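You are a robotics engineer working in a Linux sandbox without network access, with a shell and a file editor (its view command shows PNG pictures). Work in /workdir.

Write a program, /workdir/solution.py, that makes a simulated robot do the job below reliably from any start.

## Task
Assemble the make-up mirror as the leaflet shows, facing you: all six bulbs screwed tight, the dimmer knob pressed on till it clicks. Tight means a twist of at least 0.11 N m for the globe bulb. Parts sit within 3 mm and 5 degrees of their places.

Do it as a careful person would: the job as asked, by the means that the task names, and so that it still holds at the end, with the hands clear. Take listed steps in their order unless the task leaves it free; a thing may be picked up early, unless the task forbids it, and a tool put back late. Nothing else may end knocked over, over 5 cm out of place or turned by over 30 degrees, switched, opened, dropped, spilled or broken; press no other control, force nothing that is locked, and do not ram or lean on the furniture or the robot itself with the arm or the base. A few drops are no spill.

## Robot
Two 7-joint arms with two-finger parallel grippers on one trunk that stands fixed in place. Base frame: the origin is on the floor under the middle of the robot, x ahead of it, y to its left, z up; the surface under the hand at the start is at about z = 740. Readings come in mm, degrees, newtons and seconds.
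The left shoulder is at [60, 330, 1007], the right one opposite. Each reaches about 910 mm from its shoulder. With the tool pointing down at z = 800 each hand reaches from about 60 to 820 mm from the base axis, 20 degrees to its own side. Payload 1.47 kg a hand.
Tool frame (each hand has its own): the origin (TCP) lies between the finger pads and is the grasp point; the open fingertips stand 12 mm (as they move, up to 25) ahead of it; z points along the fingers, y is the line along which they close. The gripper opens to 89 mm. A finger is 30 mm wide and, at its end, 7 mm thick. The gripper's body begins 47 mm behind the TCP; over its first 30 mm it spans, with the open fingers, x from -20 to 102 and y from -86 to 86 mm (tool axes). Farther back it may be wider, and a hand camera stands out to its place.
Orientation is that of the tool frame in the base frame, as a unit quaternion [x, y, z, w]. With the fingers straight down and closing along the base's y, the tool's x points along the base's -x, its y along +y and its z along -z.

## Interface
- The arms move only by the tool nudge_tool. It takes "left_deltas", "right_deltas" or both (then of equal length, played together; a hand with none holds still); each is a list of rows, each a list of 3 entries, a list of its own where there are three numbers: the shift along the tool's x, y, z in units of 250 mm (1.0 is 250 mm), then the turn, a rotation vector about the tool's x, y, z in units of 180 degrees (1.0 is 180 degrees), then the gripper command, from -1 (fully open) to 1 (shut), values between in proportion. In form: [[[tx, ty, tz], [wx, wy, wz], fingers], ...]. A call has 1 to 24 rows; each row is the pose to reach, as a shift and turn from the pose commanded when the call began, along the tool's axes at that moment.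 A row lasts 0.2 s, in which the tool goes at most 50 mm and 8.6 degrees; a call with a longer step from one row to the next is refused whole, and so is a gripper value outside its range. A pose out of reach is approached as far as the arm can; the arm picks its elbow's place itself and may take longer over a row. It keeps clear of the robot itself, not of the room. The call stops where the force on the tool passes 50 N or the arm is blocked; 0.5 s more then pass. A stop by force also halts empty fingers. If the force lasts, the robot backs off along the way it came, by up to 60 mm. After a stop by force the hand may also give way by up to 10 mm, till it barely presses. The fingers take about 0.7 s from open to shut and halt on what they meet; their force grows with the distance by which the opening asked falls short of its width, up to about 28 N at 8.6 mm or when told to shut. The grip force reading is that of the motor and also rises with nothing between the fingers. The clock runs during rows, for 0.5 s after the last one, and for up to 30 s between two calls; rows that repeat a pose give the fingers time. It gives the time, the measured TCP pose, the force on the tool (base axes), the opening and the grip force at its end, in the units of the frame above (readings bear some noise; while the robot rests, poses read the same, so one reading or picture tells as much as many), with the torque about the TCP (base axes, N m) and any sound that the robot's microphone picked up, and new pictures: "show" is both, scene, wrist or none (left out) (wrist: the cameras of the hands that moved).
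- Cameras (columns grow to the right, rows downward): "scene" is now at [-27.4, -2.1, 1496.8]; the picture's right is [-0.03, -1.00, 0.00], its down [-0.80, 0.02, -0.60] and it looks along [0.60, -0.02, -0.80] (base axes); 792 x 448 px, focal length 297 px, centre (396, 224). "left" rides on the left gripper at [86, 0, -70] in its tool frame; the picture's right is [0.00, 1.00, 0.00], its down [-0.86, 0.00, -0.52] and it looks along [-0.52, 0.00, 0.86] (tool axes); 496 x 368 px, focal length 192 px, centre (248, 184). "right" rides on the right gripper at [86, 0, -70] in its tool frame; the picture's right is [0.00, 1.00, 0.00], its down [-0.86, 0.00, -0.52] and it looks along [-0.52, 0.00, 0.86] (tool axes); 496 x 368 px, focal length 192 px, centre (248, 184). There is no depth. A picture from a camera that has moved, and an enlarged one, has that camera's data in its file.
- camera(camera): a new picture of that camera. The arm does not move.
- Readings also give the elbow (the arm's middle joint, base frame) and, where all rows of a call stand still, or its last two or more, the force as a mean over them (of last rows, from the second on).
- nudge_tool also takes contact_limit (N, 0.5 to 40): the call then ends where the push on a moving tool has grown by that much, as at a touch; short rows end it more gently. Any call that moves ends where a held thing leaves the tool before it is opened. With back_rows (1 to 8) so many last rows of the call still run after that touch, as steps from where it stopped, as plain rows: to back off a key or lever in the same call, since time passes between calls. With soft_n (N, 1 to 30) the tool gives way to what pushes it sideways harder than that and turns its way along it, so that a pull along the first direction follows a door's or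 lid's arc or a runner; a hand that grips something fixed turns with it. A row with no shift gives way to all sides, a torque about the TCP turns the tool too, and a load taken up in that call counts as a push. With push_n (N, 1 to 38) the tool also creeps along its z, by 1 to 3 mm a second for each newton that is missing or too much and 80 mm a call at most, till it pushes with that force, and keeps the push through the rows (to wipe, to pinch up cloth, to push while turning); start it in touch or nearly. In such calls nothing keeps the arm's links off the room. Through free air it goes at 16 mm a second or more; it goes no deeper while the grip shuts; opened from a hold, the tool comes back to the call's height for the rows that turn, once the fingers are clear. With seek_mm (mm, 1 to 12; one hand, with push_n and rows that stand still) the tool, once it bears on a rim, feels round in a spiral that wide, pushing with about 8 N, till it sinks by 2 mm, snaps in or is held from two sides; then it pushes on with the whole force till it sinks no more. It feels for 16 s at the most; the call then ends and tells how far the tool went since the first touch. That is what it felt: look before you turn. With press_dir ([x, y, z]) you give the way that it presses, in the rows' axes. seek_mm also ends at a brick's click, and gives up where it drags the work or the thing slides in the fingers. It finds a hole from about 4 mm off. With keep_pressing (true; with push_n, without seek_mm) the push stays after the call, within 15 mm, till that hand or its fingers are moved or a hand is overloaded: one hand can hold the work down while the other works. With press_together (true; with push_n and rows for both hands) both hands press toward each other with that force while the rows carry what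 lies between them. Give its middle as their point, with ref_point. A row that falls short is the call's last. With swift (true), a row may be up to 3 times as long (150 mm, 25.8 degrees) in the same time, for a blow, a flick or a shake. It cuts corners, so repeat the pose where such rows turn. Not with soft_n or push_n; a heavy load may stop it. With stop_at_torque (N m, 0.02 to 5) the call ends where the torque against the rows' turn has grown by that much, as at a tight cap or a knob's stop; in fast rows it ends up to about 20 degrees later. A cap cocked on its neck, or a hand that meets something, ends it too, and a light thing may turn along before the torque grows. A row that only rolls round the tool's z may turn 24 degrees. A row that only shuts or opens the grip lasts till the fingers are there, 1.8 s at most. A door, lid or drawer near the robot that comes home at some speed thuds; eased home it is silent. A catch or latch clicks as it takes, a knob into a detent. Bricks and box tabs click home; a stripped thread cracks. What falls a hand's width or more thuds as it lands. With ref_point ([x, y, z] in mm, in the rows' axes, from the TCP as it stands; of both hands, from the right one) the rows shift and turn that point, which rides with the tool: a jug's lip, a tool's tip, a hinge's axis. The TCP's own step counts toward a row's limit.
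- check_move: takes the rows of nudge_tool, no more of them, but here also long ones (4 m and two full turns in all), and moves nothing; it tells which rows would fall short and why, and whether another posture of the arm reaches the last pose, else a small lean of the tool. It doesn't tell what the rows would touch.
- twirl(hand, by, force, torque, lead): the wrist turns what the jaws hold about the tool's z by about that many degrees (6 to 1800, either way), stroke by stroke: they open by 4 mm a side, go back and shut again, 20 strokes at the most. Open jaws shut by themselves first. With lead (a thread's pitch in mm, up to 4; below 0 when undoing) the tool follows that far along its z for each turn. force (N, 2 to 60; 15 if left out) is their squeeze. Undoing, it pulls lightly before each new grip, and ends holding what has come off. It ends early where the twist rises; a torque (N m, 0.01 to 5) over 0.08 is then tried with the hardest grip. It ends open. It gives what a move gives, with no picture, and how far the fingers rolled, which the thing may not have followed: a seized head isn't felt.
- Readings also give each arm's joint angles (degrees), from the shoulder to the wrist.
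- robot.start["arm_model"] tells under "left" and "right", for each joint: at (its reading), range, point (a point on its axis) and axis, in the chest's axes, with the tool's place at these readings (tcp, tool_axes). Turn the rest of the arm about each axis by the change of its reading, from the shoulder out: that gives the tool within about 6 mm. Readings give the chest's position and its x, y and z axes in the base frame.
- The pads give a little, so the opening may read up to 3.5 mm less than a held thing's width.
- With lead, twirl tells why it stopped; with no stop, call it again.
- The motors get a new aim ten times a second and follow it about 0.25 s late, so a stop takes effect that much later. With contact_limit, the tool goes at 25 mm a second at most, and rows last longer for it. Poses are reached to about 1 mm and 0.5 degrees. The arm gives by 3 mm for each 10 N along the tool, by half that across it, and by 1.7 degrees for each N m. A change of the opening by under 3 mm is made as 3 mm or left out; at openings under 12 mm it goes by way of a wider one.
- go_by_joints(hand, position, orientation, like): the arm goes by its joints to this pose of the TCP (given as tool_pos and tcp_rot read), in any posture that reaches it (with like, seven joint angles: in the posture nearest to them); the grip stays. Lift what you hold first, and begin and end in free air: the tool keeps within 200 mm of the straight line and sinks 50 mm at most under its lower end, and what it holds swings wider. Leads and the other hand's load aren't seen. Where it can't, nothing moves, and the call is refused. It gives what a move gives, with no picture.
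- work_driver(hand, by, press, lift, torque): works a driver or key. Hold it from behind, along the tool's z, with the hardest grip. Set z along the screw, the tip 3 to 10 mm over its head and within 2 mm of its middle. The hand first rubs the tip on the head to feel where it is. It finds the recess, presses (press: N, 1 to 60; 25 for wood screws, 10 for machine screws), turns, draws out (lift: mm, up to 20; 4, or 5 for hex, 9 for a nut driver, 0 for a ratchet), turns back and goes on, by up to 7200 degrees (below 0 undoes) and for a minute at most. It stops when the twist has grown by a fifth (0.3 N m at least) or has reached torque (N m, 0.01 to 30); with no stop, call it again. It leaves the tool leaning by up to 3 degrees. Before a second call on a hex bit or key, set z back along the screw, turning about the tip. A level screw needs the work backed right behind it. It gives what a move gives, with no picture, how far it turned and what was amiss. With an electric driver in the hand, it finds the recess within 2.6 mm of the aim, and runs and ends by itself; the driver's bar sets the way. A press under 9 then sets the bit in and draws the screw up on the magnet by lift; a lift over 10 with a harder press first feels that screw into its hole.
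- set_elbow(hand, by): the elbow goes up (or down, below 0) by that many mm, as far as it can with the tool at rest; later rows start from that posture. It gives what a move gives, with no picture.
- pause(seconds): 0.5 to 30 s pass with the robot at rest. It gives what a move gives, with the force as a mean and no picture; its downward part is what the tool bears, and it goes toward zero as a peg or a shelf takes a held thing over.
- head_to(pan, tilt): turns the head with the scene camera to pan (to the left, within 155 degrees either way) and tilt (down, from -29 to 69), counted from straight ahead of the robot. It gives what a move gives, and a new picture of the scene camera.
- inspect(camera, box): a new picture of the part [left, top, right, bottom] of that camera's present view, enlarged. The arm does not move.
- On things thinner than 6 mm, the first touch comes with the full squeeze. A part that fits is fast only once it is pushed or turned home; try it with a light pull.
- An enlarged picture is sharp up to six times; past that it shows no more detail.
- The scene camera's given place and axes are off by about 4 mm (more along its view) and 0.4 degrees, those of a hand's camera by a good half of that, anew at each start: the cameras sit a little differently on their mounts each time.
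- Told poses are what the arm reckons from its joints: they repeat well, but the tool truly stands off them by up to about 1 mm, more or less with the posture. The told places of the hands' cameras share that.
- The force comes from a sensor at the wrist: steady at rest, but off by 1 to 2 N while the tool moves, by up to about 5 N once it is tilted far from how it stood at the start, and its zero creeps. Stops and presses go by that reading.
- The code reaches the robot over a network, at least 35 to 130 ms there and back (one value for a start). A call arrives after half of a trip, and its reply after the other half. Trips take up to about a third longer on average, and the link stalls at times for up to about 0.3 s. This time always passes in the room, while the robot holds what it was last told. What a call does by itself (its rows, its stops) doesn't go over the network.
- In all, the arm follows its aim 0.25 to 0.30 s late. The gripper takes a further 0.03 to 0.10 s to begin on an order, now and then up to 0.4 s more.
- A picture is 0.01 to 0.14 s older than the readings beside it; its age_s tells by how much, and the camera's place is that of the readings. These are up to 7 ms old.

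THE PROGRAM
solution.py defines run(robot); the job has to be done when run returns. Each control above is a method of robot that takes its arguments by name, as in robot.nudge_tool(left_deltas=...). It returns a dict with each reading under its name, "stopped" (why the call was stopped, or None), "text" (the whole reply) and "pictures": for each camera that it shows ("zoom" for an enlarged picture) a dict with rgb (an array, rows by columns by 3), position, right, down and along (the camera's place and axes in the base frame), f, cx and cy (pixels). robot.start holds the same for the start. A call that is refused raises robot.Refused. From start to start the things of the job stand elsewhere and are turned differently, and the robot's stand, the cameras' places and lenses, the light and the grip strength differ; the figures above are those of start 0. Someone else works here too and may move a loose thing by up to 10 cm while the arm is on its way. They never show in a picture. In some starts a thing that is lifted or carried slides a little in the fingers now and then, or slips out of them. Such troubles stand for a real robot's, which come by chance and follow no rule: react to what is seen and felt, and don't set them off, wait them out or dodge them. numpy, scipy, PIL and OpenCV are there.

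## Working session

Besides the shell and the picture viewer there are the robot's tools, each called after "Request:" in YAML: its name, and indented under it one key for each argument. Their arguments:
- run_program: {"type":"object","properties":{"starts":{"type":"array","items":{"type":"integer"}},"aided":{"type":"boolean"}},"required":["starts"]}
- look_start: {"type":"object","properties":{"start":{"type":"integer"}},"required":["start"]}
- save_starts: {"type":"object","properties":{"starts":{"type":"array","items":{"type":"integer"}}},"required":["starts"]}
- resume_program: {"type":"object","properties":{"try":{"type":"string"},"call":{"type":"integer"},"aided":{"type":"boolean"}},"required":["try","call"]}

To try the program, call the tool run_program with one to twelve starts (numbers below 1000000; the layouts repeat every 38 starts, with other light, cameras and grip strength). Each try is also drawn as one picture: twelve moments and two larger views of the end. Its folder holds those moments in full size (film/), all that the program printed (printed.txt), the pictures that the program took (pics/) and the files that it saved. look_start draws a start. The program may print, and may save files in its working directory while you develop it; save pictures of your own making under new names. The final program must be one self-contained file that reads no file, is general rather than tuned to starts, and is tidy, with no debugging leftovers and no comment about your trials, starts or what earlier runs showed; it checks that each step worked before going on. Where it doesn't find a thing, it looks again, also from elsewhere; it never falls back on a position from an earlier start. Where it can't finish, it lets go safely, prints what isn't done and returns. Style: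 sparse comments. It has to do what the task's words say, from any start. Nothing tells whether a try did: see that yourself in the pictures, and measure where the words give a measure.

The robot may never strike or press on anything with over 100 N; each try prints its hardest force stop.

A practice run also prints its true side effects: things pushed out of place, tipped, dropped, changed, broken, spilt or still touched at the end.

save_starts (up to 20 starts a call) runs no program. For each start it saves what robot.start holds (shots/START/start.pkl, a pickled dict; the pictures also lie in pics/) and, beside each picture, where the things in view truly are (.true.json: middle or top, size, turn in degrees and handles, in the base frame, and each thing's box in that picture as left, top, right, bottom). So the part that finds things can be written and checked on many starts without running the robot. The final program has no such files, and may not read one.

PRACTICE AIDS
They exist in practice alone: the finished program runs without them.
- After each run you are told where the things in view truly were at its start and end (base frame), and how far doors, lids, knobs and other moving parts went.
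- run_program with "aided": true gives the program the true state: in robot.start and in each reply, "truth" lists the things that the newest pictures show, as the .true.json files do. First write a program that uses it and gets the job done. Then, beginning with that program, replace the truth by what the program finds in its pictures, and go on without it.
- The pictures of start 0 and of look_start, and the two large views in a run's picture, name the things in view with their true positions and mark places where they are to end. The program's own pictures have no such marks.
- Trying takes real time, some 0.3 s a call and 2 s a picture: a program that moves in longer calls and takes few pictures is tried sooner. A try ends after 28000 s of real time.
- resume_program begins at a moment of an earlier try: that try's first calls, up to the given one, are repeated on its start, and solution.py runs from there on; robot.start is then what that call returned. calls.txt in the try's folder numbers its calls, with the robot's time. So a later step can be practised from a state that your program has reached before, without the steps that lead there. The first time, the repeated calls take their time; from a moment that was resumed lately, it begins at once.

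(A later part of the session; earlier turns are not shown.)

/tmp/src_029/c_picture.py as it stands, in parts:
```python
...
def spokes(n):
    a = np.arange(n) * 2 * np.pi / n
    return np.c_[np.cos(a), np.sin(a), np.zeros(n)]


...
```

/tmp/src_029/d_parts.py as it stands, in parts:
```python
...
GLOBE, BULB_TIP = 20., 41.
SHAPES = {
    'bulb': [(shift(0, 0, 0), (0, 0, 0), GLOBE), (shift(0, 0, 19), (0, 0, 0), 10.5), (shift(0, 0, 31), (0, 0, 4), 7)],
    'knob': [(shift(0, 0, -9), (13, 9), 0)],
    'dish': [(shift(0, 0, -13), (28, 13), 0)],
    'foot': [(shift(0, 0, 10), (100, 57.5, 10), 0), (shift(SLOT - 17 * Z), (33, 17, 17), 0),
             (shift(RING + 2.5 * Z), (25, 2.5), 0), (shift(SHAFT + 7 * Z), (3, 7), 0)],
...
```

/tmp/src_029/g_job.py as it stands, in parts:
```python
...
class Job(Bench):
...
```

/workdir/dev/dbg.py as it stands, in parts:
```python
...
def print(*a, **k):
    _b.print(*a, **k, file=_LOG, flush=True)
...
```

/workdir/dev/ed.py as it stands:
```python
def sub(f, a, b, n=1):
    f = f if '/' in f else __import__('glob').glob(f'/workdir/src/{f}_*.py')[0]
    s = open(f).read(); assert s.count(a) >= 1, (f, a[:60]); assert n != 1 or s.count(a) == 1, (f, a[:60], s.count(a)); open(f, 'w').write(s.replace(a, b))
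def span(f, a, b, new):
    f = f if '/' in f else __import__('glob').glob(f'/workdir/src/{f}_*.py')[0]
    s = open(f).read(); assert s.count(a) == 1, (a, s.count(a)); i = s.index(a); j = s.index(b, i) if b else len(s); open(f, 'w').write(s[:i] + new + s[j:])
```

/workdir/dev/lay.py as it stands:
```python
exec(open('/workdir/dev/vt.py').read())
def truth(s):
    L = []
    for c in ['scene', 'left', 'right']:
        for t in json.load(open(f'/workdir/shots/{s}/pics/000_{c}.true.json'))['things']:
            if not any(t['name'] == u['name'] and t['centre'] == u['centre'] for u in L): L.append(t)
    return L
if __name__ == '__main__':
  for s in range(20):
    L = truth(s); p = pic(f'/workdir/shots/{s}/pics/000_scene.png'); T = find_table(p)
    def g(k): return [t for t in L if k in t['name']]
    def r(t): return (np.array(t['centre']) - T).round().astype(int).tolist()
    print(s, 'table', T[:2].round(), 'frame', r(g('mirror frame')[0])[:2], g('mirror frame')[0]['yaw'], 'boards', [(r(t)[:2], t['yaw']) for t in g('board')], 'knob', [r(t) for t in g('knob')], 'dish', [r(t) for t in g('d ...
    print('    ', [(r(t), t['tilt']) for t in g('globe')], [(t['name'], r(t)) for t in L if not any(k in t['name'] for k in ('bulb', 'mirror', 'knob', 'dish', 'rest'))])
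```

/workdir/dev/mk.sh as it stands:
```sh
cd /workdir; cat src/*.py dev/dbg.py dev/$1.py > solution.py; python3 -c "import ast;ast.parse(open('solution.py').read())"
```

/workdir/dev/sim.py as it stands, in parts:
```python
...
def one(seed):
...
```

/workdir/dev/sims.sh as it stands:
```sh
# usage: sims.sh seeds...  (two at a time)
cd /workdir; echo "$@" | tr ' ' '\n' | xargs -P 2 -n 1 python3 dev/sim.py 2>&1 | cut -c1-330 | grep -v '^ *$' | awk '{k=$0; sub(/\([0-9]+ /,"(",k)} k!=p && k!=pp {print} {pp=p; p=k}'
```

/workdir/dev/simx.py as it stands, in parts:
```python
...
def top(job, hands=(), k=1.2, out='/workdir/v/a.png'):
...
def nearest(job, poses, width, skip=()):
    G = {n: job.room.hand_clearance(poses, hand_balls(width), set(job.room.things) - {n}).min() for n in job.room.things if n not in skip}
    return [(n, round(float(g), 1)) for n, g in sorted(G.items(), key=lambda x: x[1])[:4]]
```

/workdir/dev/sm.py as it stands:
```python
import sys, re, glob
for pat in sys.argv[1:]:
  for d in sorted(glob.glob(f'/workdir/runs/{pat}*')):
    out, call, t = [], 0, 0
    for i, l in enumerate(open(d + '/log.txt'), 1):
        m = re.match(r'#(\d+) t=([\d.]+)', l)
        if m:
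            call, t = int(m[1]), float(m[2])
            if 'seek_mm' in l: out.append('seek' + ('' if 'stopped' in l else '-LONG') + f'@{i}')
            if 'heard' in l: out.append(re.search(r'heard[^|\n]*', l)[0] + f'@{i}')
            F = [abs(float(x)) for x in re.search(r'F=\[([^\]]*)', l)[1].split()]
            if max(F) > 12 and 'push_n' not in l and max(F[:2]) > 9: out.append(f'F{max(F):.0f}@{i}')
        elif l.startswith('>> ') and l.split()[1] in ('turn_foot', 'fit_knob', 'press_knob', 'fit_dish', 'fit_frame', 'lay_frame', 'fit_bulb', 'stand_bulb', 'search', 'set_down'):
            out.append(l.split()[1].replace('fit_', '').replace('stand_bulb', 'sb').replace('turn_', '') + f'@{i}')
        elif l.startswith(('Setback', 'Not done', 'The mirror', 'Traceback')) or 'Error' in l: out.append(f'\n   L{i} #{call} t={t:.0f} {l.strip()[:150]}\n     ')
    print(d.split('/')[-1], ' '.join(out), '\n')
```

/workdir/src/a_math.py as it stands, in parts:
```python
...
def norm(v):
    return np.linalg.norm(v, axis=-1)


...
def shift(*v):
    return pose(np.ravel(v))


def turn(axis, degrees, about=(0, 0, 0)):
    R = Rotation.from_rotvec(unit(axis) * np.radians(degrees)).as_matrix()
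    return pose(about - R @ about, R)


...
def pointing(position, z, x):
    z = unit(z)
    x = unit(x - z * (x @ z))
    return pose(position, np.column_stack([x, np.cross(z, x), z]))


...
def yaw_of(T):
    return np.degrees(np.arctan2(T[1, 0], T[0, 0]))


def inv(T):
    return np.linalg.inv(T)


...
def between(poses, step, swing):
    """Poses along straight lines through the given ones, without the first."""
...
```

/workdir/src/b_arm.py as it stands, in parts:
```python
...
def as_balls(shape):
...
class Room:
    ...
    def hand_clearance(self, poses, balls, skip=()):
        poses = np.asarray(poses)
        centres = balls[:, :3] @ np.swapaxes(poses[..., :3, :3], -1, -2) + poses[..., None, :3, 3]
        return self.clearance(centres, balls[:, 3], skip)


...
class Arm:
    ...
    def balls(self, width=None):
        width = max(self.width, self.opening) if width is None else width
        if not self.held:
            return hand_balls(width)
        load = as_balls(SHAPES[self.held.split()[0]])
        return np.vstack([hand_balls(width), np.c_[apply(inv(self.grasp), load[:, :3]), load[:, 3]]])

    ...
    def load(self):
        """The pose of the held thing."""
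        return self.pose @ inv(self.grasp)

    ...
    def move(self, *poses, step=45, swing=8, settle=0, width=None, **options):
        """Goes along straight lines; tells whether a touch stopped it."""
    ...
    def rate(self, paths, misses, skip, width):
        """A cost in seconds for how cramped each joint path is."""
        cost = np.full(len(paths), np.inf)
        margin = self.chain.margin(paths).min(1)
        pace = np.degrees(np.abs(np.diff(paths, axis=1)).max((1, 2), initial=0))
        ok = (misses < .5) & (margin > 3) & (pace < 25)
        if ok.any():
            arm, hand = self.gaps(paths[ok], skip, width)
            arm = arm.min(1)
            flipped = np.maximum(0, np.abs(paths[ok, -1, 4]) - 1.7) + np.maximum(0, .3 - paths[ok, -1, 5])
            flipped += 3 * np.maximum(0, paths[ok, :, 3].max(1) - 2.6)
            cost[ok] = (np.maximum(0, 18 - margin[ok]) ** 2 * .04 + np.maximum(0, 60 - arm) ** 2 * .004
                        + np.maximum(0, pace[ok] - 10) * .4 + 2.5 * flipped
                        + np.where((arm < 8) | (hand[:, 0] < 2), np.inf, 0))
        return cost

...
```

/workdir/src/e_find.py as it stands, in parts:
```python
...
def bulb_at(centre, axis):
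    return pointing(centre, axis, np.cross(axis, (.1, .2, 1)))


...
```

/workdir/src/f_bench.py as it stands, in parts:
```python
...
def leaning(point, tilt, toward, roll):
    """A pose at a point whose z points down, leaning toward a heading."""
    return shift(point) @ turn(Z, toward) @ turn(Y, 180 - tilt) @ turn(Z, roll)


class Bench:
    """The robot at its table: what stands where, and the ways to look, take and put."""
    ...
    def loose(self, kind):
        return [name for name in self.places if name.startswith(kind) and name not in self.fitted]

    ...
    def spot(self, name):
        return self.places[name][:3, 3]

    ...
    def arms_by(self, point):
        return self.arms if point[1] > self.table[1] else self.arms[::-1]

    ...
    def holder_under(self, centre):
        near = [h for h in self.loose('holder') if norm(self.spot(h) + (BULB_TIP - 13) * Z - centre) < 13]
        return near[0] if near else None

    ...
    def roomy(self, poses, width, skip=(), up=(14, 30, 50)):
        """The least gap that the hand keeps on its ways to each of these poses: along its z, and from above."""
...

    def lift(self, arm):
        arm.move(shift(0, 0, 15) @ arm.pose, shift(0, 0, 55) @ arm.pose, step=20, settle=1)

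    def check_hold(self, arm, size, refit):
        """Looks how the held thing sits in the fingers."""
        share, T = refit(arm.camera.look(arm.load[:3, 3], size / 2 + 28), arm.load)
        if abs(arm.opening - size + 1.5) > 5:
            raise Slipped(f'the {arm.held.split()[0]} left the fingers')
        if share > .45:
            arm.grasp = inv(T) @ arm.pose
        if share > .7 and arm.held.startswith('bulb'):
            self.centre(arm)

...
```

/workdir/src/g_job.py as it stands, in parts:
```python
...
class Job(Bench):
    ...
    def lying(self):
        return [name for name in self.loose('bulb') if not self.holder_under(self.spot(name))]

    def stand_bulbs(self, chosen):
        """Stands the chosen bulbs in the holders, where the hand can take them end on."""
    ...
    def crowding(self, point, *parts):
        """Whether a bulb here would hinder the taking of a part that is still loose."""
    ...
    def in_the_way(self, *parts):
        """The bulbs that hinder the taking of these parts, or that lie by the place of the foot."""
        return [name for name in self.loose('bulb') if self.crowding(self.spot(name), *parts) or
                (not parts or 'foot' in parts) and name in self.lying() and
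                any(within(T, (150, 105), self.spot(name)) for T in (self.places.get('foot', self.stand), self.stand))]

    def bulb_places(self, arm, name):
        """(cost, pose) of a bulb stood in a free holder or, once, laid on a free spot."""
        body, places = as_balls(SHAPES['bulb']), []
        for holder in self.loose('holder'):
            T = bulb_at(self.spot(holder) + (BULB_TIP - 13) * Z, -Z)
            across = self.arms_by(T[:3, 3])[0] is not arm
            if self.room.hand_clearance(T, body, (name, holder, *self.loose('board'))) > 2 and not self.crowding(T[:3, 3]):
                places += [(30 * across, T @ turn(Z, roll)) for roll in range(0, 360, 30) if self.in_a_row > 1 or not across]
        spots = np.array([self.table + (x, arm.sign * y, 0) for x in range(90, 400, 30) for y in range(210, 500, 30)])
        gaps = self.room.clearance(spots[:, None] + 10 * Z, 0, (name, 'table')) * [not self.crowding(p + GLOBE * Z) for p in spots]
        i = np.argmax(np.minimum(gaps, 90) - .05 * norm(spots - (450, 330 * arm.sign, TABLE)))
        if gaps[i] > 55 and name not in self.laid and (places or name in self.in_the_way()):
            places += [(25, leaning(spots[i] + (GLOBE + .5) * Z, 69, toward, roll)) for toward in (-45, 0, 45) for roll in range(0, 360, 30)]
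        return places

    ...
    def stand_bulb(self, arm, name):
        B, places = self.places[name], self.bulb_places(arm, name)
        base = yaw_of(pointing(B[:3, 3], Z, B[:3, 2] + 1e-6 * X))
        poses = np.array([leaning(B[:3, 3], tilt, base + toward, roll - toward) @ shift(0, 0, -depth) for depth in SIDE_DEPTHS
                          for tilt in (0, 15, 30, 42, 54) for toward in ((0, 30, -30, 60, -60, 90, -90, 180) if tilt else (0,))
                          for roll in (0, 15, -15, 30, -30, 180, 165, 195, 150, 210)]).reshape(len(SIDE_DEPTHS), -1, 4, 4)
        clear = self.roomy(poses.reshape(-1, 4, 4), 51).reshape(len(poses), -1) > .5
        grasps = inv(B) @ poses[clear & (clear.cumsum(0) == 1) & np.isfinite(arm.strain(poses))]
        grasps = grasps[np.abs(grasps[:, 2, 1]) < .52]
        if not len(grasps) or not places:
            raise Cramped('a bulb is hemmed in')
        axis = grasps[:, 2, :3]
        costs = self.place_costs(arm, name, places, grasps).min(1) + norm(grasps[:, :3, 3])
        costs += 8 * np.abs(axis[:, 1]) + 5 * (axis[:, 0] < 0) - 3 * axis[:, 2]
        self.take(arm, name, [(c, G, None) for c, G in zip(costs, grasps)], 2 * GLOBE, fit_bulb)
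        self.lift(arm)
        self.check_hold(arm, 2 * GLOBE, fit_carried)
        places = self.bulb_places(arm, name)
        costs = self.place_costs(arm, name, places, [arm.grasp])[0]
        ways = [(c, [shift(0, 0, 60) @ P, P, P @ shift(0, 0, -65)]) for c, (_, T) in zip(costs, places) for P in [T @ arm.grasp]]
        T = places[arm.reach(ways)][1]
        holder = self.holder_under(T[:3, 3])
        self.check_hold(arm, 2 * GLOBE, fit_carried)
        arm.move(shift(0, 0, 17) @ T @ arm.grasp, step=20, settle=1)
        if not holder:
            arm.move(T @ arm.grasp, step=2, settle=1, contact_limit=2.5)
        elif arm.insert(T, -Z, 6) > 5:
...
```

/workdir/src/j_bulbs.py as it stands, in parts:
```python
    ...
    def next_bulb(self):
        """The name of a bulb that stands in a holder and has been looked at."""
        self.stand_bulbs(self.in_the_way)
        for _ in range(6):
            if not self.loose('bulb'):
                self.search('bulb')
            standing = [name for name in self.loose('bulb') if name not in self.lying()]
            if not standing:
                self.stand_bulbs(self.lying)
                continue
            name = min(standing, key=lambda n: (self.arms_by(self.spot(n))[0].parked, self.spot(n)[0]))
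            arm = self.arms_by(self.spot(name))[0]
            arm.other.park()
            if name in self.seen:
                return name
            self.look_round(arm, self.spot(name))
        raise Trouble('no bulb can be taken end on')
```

```bash
cd /workdir && cat > /tmp/p9.py <<'E'
exec(open('/workdir/dev/ed.py').read())
sub('g', "def bulb_places(self, arm, name):", "def bulb_places(self, arm, name, hinders):")
sub('g', "(places or name in self.in_the_way())", "(places or hinders)")
sub('g', "        B, places = self.places[name], self.bulb_places(arm, name)\n", "        B, places = self.places[name], self.bulb_places(arm, name, name in self.in_the_way())\n")
sub('g', "        places = self.bulb_places(arm, name)\n", "")
E
python3 /tmp/p9.py; cat > dev/u7.py <<'E'
import os; os.environ['STOP'] = ''
exec(open('/workdir/dev/simx.py').read())
import builtins
_sb = Job.stand_bulb
def sb(job, arm, name):
    try: return _sb(job, arm, name)
    except Cramped as e:
        if 'frame' not in job.fitted: raise
        B = job.places[name]; base = yaw_of(pointing(B[:3, 3], Z, B[:3, 2] + 1e-6 * X)); builtins.print(e)
        poses = np.array([leaning(B[:3, 3], tilt, base + toward, roll - toward) @ shift(0, 0, -depth) for depth in SIDE_DEPTHS
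                          for tilt in (0, 15, 30, 42, 54) for toward in ((0, 30, -30, 60, -60, 90, -90, 180) if tilt else (0,))
                          for roll in (0, 15, -15, 30, -30, 180, 165, 195, 150, 210)])
        g = job.roomy(poses, 51)
        for i in np.argsort(-g)[:8]: builtins.print(poses[i][:3, 2], g[i], (inv(B) @ poses[i])[2, :3], nearest(job, poses[i][None], 51))
        raise KeyboardInterrupt
Job.stand_bulb = sb
_lift = Bench.lift
def lift(job, arm):
    P = [shift(0, 0, z) @ arm.pose for z in range(0, 56, 5)]
    G = {n: job.room.hand_clearance(P, arm.balls(), set(job.room.things) - {n}).min() for n in job.room.things}
    if min(G.values()) < -3: builtins.print('LIFT', arm.load[:3, 3], arm.load[:3, 2], [(n, job.spot(n) if n in job.places else '', g) for n, g in G.items() if g < -3])
    _lift(job, arm)
Bench.lift = lift
for s in sys.argv[1:]: one(int(s))
E
python3 dev/u7.py 3 100 > /tmp/s1.txt & python3 dev/u7.py 14 16 > /tmp/s2.txt; wait; cat /tmp/s1.txt /tmp/s2.txt | cut -c1-250
```

```text
LIFT [430. 125. 789.] [ 0.  0. -1.] [('board 1', array([505., 155., 748.]), np.float64(-4.0)), ('holder 2', array([430., 125., 761.]), np.float64(-13.0))]
LIFT [438.94 214.06 767.83] [ 0.66 -0.66 -0.36] [('board 1', array([505., 155., 748.]), np.float64(-3.16546630859375))]
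LIFT [ 425.73 -329.82  767.83] [-0.54 -0.76 -0.36] [('board 5', array([ 506., -386.,  748.]), np.float64(-3.16546630859375))]
a bulb is hemmed in
[ 0.15  0.21 -0.97] 2.600897216796875 [-0.52 -0.71  0.47] [('rest', 2.6), ('bulb 17', 3.0), ('table', 6.4), ('bulb in socket 4', 8.7)]
[ 0.15  0.21 -0.97] 2.600897216796875 [0.52 0.71 0.47] [('rest', 2.6), ('bulb 17', 3.0), ('table', 6.4), ('bulb in socket 4', 11.6)]
[ 0.15  0.21 -0.97] 2.2604393005371093 [-0.52 -0.71  0.47] [('rest', 2.3), ('bulb 17', 4.1), ('table', 8.8), ('bulb in socket 4', 9.3)]
[ 0.15  0.21 -0.97] 2.2604393005371093 [0.52 0.71 0.47] [('rest', 2.3), ('bulb 17', 4.1), ('table', 8.8), ('bulb in socket 4', 11.1)]
[ 0.15  0.21 -0.97] 1.775083923339844 [-0.52 -0.71  0.47] [('bulb 17', 1.8), ('rest', 2.8), ('table', 3.5), ('bulb in socket 4', 8.0)]
[ 0.15  0.21 -0.97] 1.775083923339844 [0.52 0.71 0.47] [('bulb 17', 1.8), ('rest', 2.8), ('table', 3.5), ('bulb in socket 4', 12.3)]
[-0.45 -0.21 -0.87] 1.20859375 [0.72 0.62 0.31] [('table', 1.2), ('rest', 2.3), ('bulb 17', 4.3), ('board 1', 20.7)]
[-0.45 -0.21 -0.87] 1.20859375 [-0.72 -0.62  0.31] [('table', 1.2), ('rest', 2.3), ('bulb 17', 4.3), ('frame', 20.3)]
3 [ 221. -115.] foot [ 556. -145.] t=743 cpu=42 rF34 rK lD lB| lB| rB| rB| rB| rB k5:165 rB k3:300 rB k1:300 lB k4:135 lB k2:300
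LIFT [577.84 383.27 767.83] [-0.92  0.16 -0.36] [('board 1', array([608., 350., 748.]), np.float64(-3.16546630859375))]
LIFT [640.15 293.28 768.04] [-0.95  0.25 -0.19] [('bulb 16', array([594.06, 319.49, 789.  ]), np.float64(-5.272253036499023))]
LIFT [ 675.58 -120.61  767.83] [ 0.32 -0.88 -0.36] [('board 5', array([ 609., -184.,  748.]), np.float64(-3.16546630859375))]
100 [323.  86.] foot [660.  66.] t=892 cpu=47 rB| rF34 rK lD lB| lB lay lB| rB| rB| rB k5:135 rB k3:300 rB k1:300 lB k4:135 lB k2:300 lB| lB k0:300 OK 
     [l arm 125 hand -4 move<lift<lift<stand_bulb<sb<stand_bulbs<fit_frame]
LIFT [ 646.53 -293.14  767.37] [-0.98 -0.17 -0.03] [('board 5', array([ 555., -335.,  748.]), np.float64(-3.6265869140625))]
LIFT [ 443.32 -307.52  769.56] [ 0.91  0.42 -0.05] [('bulb 19', array([ 480., -305.,  789.]), np.float64(-13.700175285339355))]
LIFT [492.42 262.39 767.83] [-0.32 -0.88 -0.36] [('board 1', array([555., 205., 748.]), np.float64(-3.16546630859375))]
14 [272. -61.] foot [606. -41.] t=883 cpu=48 rF34 rK lD rB| rB lay rB| rB| lB| lB| lB k4:135 lB k2:300 rB k5:135 rB k3:300 rB k1:300 lB| lB k0:300 OK 
     [r arm 88 hand -12 move<lift<lift<stand_bulb<sb<stand_bulbs<fit_frame]
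LIFT [528.24  93.87 767.37] [ 0.82  0.57 -0.03] [('board 1', array([555., 155., 748.]), np.float64(-3.6265869140625))]
LIFT [ 482.6  -306.29  767.66] [-0.24 -0.91 -0.34] [('bulb 20', array([ 480., -355.,  789.]), np.float64(-8.976003646850586))]
16 [ 281. -115.] foot [575. -95.] t=879 cpu=48 rF34 rK lD lB| lB| lB lay lB| rB| rB| rB| lB k4:135 lB k2:300 lB k0:300 rB k5:135 rB k3:300 rB k1:300 OK 
     [r arm 91 hand -9 move<lift<lift<stand_bulb<sb<stand_bulbs<fit_frame]
```

```bash
cd /workdir && cat > /tmp/p10.py <<'E'
exec(open('/workdir/dev/ed.py').read())
span('g', "    def bulb_places(self", "        spots = np.array", '''    def bulb_places(self, arm, name, hinders):
        """(cost, pose) of a bulb stood in a free holder or, once, laid on a free spot."""
        places = []
        for holder in self.loose('holder'):
            T = bulb_at(self.spot(holder) + (BULB_TIP - 13) * Z, -Z)
            across = self.arms_by(T[:3, 3])[0] is not arm
            gap = self.room.hand_clearance([T, shift(-20 * Z) @ T], as_balls(SHAPES['bulb']), (name, holder, 'table', *self.loose('board')))
            if gap.min() > 0 and not self.crowding(T[:3, 3]) and (self.in_a_row > 1 or not across):
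                places += [(30 * across, T @ turn(Z, roll)) for roll in range(0, 360, 30)]
''')
sub('g', "for roll in (0, 15, -15, 30, -30, 180, 165, 195, 150, 210)]).reshape", "for roll in (*range(-45, 46, 15), *range(135, 226, 15))]).reshape")
sub('g', "grasps[np.abs(grasps[:, 2, 1]) < .52]", "grasps[np.abs(grasps[:, 2, 1]) < .72]")
sub('g', "costs += 8 * np.abs(axis[:, 1]) + 5", "costs += np.interp(np.abs(axis[:, 1]), (0, .52, .72), (0, 4, 25)) + 5")
span('f', "    def lift(self, arm):", "    def check_hold", '''    def lift(self, arm):
        """Lifts the held thing, at first slanting away from what overhangs it."""
        def way(aside):
            return [shift(aside + up * Z) @ arm.pose for up in (13, 55)]

        def gap(aside):
            return min(0, self.room.hand_clearance(between([arm.pose, *way(aside)], 5, 8)[1:], arm.balls()).min())

        asides = [0 * Z] + [14 * spoke for spoke in spokes(8) if not self.holder_under(arm.load[:3, 3])]
        arm.move(*way(max(asides, key=lambda aside: gap(aside) - norm(aside) / 7)), step=20, settle=1)

''')
E
python3 /tmp/p10.py; sh dev/sims.sh 3 103 14 16 112 115 116 117 118 119
```

```text
103 [272. -60.] foot [607. -90.] t=870 cpu=48 rF34 rK lD lB| lB| rB| rB| rB| rB k5:105 rB k3:300 rB k1:300 lB k4:135 lB k2:300 lB lay lB| lB k0:300 OK
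3 [ 221. -115.] foot [ 556. -145.] t=893 cpu=51 rF34 rK lD lB| lB| rB| rB| rB| rB k5:165 rB k3:300 rB k1:300 lB k4:135 lB k2:300 lB lay lB| lB k0:300 OK
14 [272. -61.] foot [606. -41.] t=908 cpu=49 rF34 rK lD rB| rB lay rB| rB| lB| lB lay lB| lB| rB k5:135 rB k3:300 rB k1:300 lB k4:135 lB k2:300 lB k0:300 OK 
     [l arm -3 hand 39 reach<take<stand_bulb<stand_bulbs<fit_frame] [l arm -3 hand 53 move<reach<take<stand_bulb<stand_bulbs<fit_frame]
16 [ 281. -115.] foot [575. -95.] t=880 cpu=48 rF34 rK lD lB| lB| lB lay lB| rB| rB| rB| lB k4:135 lB k2:300 lB k0:300 rB k5:135 rB k3:300 rB k1:300 OK
112 [ 225. -115.] foot [555. -95.] t=893 cpu=46 rB| rF34 {opts=0 ik=0 follow=0 margin=0 pace=0 arm=0 hand=0} rB lay rK lD lB| lB| lB| rB| rB| rB k5:135 rB k3:300 rB k1:300 lB k4:135 lB k2:300 lB k0:300 OK
115 [272.  35.] foot [604.   5.] t=920 cpu=52 lB lay rB| lF34 rK lD lB| lB lay lB| rB| rB| rB k5:135 rB k3:300 rB k1:300 lB k4:135 lB k2:300 lB| lB k0:300 OK
116 [ 225. -115.] foot [519. -95.] t=894 cpu=52 rF34 rK lD lB| lB| lB lay lB| rB| rB| rB| rB k5:135 rB k3:210 rB k1:300 lB k4:135 lB k2:300 lB k0:300 OK
117 [180.  86.] foot [507.  66.] t=865 cpu=47 lF34 rK lD rB lay rB| rB| rB| lB| rB k5:135 rB k3:300 rB k1:300 lB k4:135 lB k2:300 lB| lB k0:300 OK
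118 [272.  86.] foot [608.  66.] t=877 cpu=49 rB| lF34 rK lD rB| rB| lB| lB| lB| lB k4:135 lB k2:300 lB k0:300 rB k5:135 rB k3:300 rB k1:300 OK
119 [272.  86.] foot [587.  66.] t=867 cpu=48 lF34 rK lD rB| rB| rB| lB| lB| lB| lB k4:135 lB k2:300 lB k0:300 rB k5:135 rB k3:300 rB k1:300 OK
```

```bash
cd /workdir && cat > /tmp/p11.py <<'E'
exec(open('/workdir/dev/ed.py').read())
sub('j', "        self.stand_bulbs(self.in_the_way)\n        for _ in range(6):", "        for _ in range(6):")
span('j', "            standing = [name for name in self.loose('bulb')", "            name = min(standing", '''            self.stand_bulbs(self.lying)
            standing = [name for name in self.loose('bulb') if name not in self.lying()]
            if not standing:
                break
''')
sub('b', "(arm < 8)", "(arm < 13)")
E
python3 /tmp/p11.py; sh dev/sims.sh 3 14 11 12; sh dev/mk.sh e16
```

```text
3 [ 221. -115.] foot [ 556. -145.] t=877 cpu=50 rF34 rK lD lB| lB| rB| rB| rB| lB lay lB| lB k4:135 lB k2:300 lB k0:300 rB k5:105 rB k3:300 rB k1:300 OK
14 [272. -61.] foot [606. -41.] t=915 cpu=51 rF34 rK lD rB| rB lay rB| rB| lB| lB lay lB| lB| rB k5:135 rB k3:300 rB k1:300 lB k4:135 lB k2:300 lB k0:300 OK
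11 [ 368. -115.] foot [722. -95.] t=883 cpu=44 rB| rF34 rF66 rK lD lB| lB| rB| rB| lB| lB k4:135 lB k2:300 lB k0:300 rB k5:135 rB k3:300 rB k1:300 OK
12 [ 368. -109.] foot [698. -89.] t=886 cpu=44 rB| rF66 {opts=0 ik=0 follow=0 margin=0 pace=0 arm=0 hand=0} rB lay rK lD lB| lB| lB| rB| rB| rB k5:135 rB k3:300 rB k1:300 lB k4:135 lB k2:300 lB k0:300 OK
```

Request:
run_program:
  starts: [3,6,11,1]
  aided: true

```text
start 3: the program ran to its end; ended at 911 s after 584 calls; force stops 0; side effects: none; picture: runs/030_start3/film.png
truly, at the start (base frame, mm): mirror foot middle [629.0, -211.0, 767.0], turned -16.0 degrees; mirror frame middle [385.0, -102.0, 789.0], turned -2.0 degrees; ring dish middle [535.0, 185.0, 761.0], turned -90.0 degrees; dimmer knob middle [574.0, -406.0, 757.0], turned 44.0 degrees; globe bulb middle [430.0, 125.0, 778.0], turned -90.0 degrees; globe bulb middle [446.0, 207.0, 764.0], turned 32.0 degrees; globe bulb middle [499.0, 30.0, 756.0], turned -8.0 degrees; globe bulb middle [420.0, -338.0, 764.0], turned -51.0 degrees; globe bulb middle [542.0, -319.0, 768.0], turned 87.0 degrees; globe bulb middle [337.0, -334.0, 756.0], turned 49.0 degrees; grey bulb board middle [505.0, 155.0, 750.0], turned -90.0 degrees; frame rest middle [385.0, -106.0, 756.0], turned -92.0 degrees; bulb mirror leaflet middle [828.0, 185.0, 873.0], turned -75.0 degrees; black bulb board middle [506.0, -386.0, 750.0], turned -84.0 degrees
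truly, at the end (base frame, mm): mirror foot middle [556.0, -156.0, 767.0], turned -90.0 degrees; mirror frame middle [575.0, -156.0, 913.0], turned -90.0 degrees; ring dish middle [539.0, -96.0, 773.0], turned -20.0 degrees; dimmer knob middle [534.0, -222.0, 770.0], turned -90.0 degrees; globe bulb middle [540.0, -82.0, 943.0], turned -92.0 degrees; globe bulb middle [537.0, -82.0, 1033.0], turned -90.0 degrees; globe bulb middle [542.0, -82.0, 853.0], turned -91.0 degrees; globe bulb middle [542.0, -230.0, 853.0], turned -89.0 degrees; globe bulb middle [540.0, -230.0, 943.0], turned 91.0 degrees; globe bulb middle [537.0, -230.0, 1033.0], turned -93.0 degrees; black bulb board middle [503.0, -388.0, 750.0], turned -84.0 degrees; frame rest middle [385.0, -107.0, 756.0], turned -92.0 degrees
setbacks 0 fitted 10 tight 6 cpu 85

start 6: the program ran to its end; ended at 938 s after 611 calls; force stops 0; side effects: none; picture: runs/030_start6/film.png
truly, at the start (base frame, mm): mirror foot middle [575.0, 88.0, 767.0], turned 145.0 degrees; mirror frame middle [339.0, 95.0, 789.0], turned -3.0 degrees; ring dish middle [382.0, 394.0, 761.0], turned 175.0 degrees; dimmer knob middle [439.0, -187.0, 757.0], turned 27.0 degrees; globe bulb middle [531.0, 313.0, 768.0], turned 58.0 degrees; globe bulb middle [414.0, 299.0, 764.0], turned -169.0 degrees; globe bulb middle [513.0, 360.0, 764.0], turned -76.0 degrees; globe bulb middle [510.0, -264.0, 764.0], turned -56.0 degrees; globe bulb middle [418.0, -221.0, 764.0], turned 60.0 degrees; globe bulb middle [524.0, -183.0, 764.0], turned -5.0 degrees; grey bulb board middle [455.0, 355.0, 750.0], turned -90.0 degrees; bulb mirror leaflet middle [710.0, 449.0, 873.0], turned -88.0 degrees; black bulb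 board middle [445.0, -188.0, 750.0], turned -93.0 degrees; frame rest middle [338.0, 91.0, 756.0], turned -93.0 degrees
truly, at the end (base frame, mm): mirror foot middle [497.0, 65.0, 767.0], turned -92.0 degrees; mirror frame middle [515.0, 64.0, 913.0], turned -92.0 degrees; ring dish middle [481.0, 126.0, 773.0], turned 83.0 degrees; dimmer knob middle [472.0, 0.0, 770.0], turned -85.0 degrees; globe bulb middle [481.0, 140.0, 1033.0], turned -91.0 degrees; globe bulb middle [484.0, 140.0, 943.0], turned 88.0 degrees; globe bulb middle [486.0, 140.0, 853.0], turned 90.0 degrees; globe bulb middle [478.0, -8.0, 943.0], turned -93.0 degrees; globe bulb middle [475.0, -8.0, 1033.0], turned 92.0 degrees; globe bulb middle [480.0, -8.0, 853.0], turned -91.0 degrees; grey bulb board middle [451.0, 355.0, 750.0], turned -91.0 degrees; black bulb board middle [445.0, -190.0, 750.0], turned -94.0 degrees; pyjama shorts middle [606.0, -416.0, 774.0], its own corners (two of the hem, then the upper outer ends) [[616.0, -371.0, 741.0], [487.0, -380.0, 741.0], [488.0, -484.0, 745.0], [636.0, -510.0, 742.0]], the middle of its top edge [530.0, -437.0, 741.0], 18% lying open; frame rest middle [338.0, 91.0, 756.0], turned -93.0 degrees
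setbacks 1 fitted 10 tight 6 cpu 85

start 11: the program ran to its end; ended at 908 s after 567 calls; force stops 0; side effects: none; picture: runs/030_start11/film.png
truly, at the start (base frame, mm): mirror foot middle [778.0, -124.0, 767.0], turned 3.0 degrees; mirror frame middle [553.0, -131.0, 789.0], turned 1.0 degrees; ring dish middle [673.0, 203.0, 761.0], turned -161.0 degrees; dimmer knob middle [663.0, -442.0, 757.0], turned 86.0 degrees; globe bulb middle [604.0, 89.0, 765.0], turned 50.0 degrees; globe bulb middle [686.0, 92.0, 767.0], turned -42.0 degrees; globe bulb middle [586.0, 181.0, 764.0], turned 45.0 degrees; globe bulb middle [751.0, -458.0, 764.0], turned 33.0 degrees; globe bulb middle [610.0, -422.0, 764.0], turned 22.0 degrees; globe bulb middle [667.0, -250.0, 756.0], turned -46.0 degrees; right wardrobe door middle [643.0, 992.0, 1129.0], slid to 0.0 (shut 0.0, open 735.0)
truly, at the end (base frame, mm): mirror foot middle [721.0, -92.0, 767.0], turned -90.0 degrees; mirror frame middle [740.0, -91.0, 913.0], turned -90.0 degrees; ring dish middle [703.0, -31.0, 773.0], turned -130.0 degrees; dimmer knob middle [700.0, -158.0, 770.0], turned -89.0 degrees; globe bulb middle [705.0, -18.0, 943.0], turned -85.0 degrees; globe bulb middle [702.0, -18.0, 1033.0], turned -88.0 degrees; globe bulb middle [707.0, -18.0, 853.0], turned 91.0 degrees; globe bulb middle [703.0, -166.0, 1033.0], turned -89.0 degrees; globe bulb middle [708.0, -166.0, 853.0], turned 92.0 degrees; globe bulb middle [706.0, -166.0, 943.0], turned -89.0 degrees
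truly, parts that move: right wardrobe door slides from 0 (shut) to 735 (open) mm: 0 at the start, 0 to 0 on the way, 0 at the end
setbacks 0 fitted 10 tight 6 cpu 77

start 1: the program ran to its end; ended at 910 s after 601 calls; force stops 0; side effects: none; picture: runs/030_start1/film.png
truly, at the start (base frame, mm): mirror foot middle [663.0, -140.0, 767.0], turned -100.0 degrees; mirror frame middle [418.0, -119.0, 789.0], turned 6.0 degrees; ring dish middle [587.0, 183.0, 761.0], turned -92.0 degrees; dimmer knob middle [463.0, -446.0, 757.0], turned -100.0 degrees; globe bulb middle [481.0, 162.0, 764.0], turned 23.0 degrees; globe bulb middle [596.0, 86.0, 769.0], turned 93.0 degrees; globe bulb middle [665.0, 191.0, 764.0], turned -71.0 degrees; globe bulb middle [413.0, -366.0, 761.0], turned 119.0 degrees; globe bulb middle [492.0, -366.0, 767.0], turned 146.0 degrees; globe bulb middle [622.0, -347.0, 764.0], turned 70.0 degrees; grey bulb board middle [556.0, 155.0, 750.0], turned -92.0 degrees; frame rest middle [418.0, -123.0, 756.0], turned -84.0 degrees; black bulb board middle [531.0, -401.0, 750.0], turned -95.0 degrees
truly, at the end (base frame, mm): mirror foot middle [588.0, -79.0, 767.0], turned -90.0 degrees; mirror frame middle [606.0, -79.0, 913.0], turned -90.0 degrees; ring dish middle [571.0, -18.0, 773.0], turned -45.0 degrees; dimmer knob middle [566.0, -145.0, 770.0], turned -92.0 degrees; globe bulb middle [574.0, -5.0, 853.0], turned -91.0 degrees; globe bulb middle [572.0, -5.0, 943.0], turned 80.0 degrees; globe bulb middle [569.0, -5.0, 1033.0], turned 91.0 degrees; globe bulb middle [569.0, -153.0, 1033.0], turned -84.0 degrees; globe bulb middle [574.0, -153.0, 853.0], turned -93.0 degrees; globe bulb middle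 [572.0, -153.0, 943.0], turned -89.0 degrees; black bulb board middle [531.0, -400.0, 750.0], turned -95.0 degrees; frame rest middle [418.0, -123.0, 756.0], turned -84.0 degrees
setbacks 1 fitted 10 tight 6 cpu 89
```

```bash
cd /workdir && ls && wc -l src/*.py && python3 dev/sm.py 030 | head -150
```

```text
dev
pics
runs
shots
solution.py
src
start0
v
   107 src/a_math.py
   402 src/b_arm.py
   276 src/c_picture.py
   135 src/d_parts.py
   206 src/e_find.py
   334 src/f_bench.py
   155 src/g_job.py
   166 src/h_foot.py
   140 src/i_frame.py
   160 src/j_bulbs.py
   106 src/k_run.py
  2187 total
030_start1 foot@41 knob@59 heard: snap@83 dish@87 frame@115 sb@117 sb@138 seek@157 sb@164 sb@187 sb@206 
   L215 #158 t=228 Setback: the fingers met something by the bulb.
      frame@229 sb@236 sb@256 seek@274 sb@282 bulb@341 bulb@427 bulb@478 bulb@530 bulb@604 bulb@659 
   L716 #591 t=909 The mirror is assembled and all six bulbs are tight.
      

030_start11 foot@42 sb@47 knob@99 heard: snap@126 dish@130 frame@159 sb@160 sb@162 sb@181 sb@188 sb@207 sb@210 sb@230 sb@250 bulb@287 sb@290 bulb@381 bulb@428 bulb@481 bulb@560 bulb@610 
   L667 #558 t=906 The mirror is assembled and all six bulbs are tight.
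      

030_start3 foot@45 sb@46 knob@66 heard: snap@91 dish@95 frame@122 sb@123 sb@142 sb@147 sb@153 sb@172 sb@176 sb@200 sb@221 sb@245 bulb@282 sb@285 sb@310 bulb@400 bulb@450 bulb@505 bulb@580 bulb@634 
   L692 #576 t=909 The mirror is assembled and all six bulbs are tight.
      

030_start6 foot@41 F13@51 F22@52 F24@53 knob@60 heard: snap@91 dish@95 frame@122 sb@124 sb@130 sb@149 
   L169 #121 t=185 Setback: a bulb does not go into its holder.
      set_down@172 frame@189 sb@196 sb@217 sb@244 sb@267 sb@269 seek@290 sb@293 bulb@329 sb@332 seek@351 bulb@438 bulb@492 bulb@545 bulb@619 bulb@671 
   L729 #598 t=936 The mirror is assembled and all six bulbs are tight.
      
```

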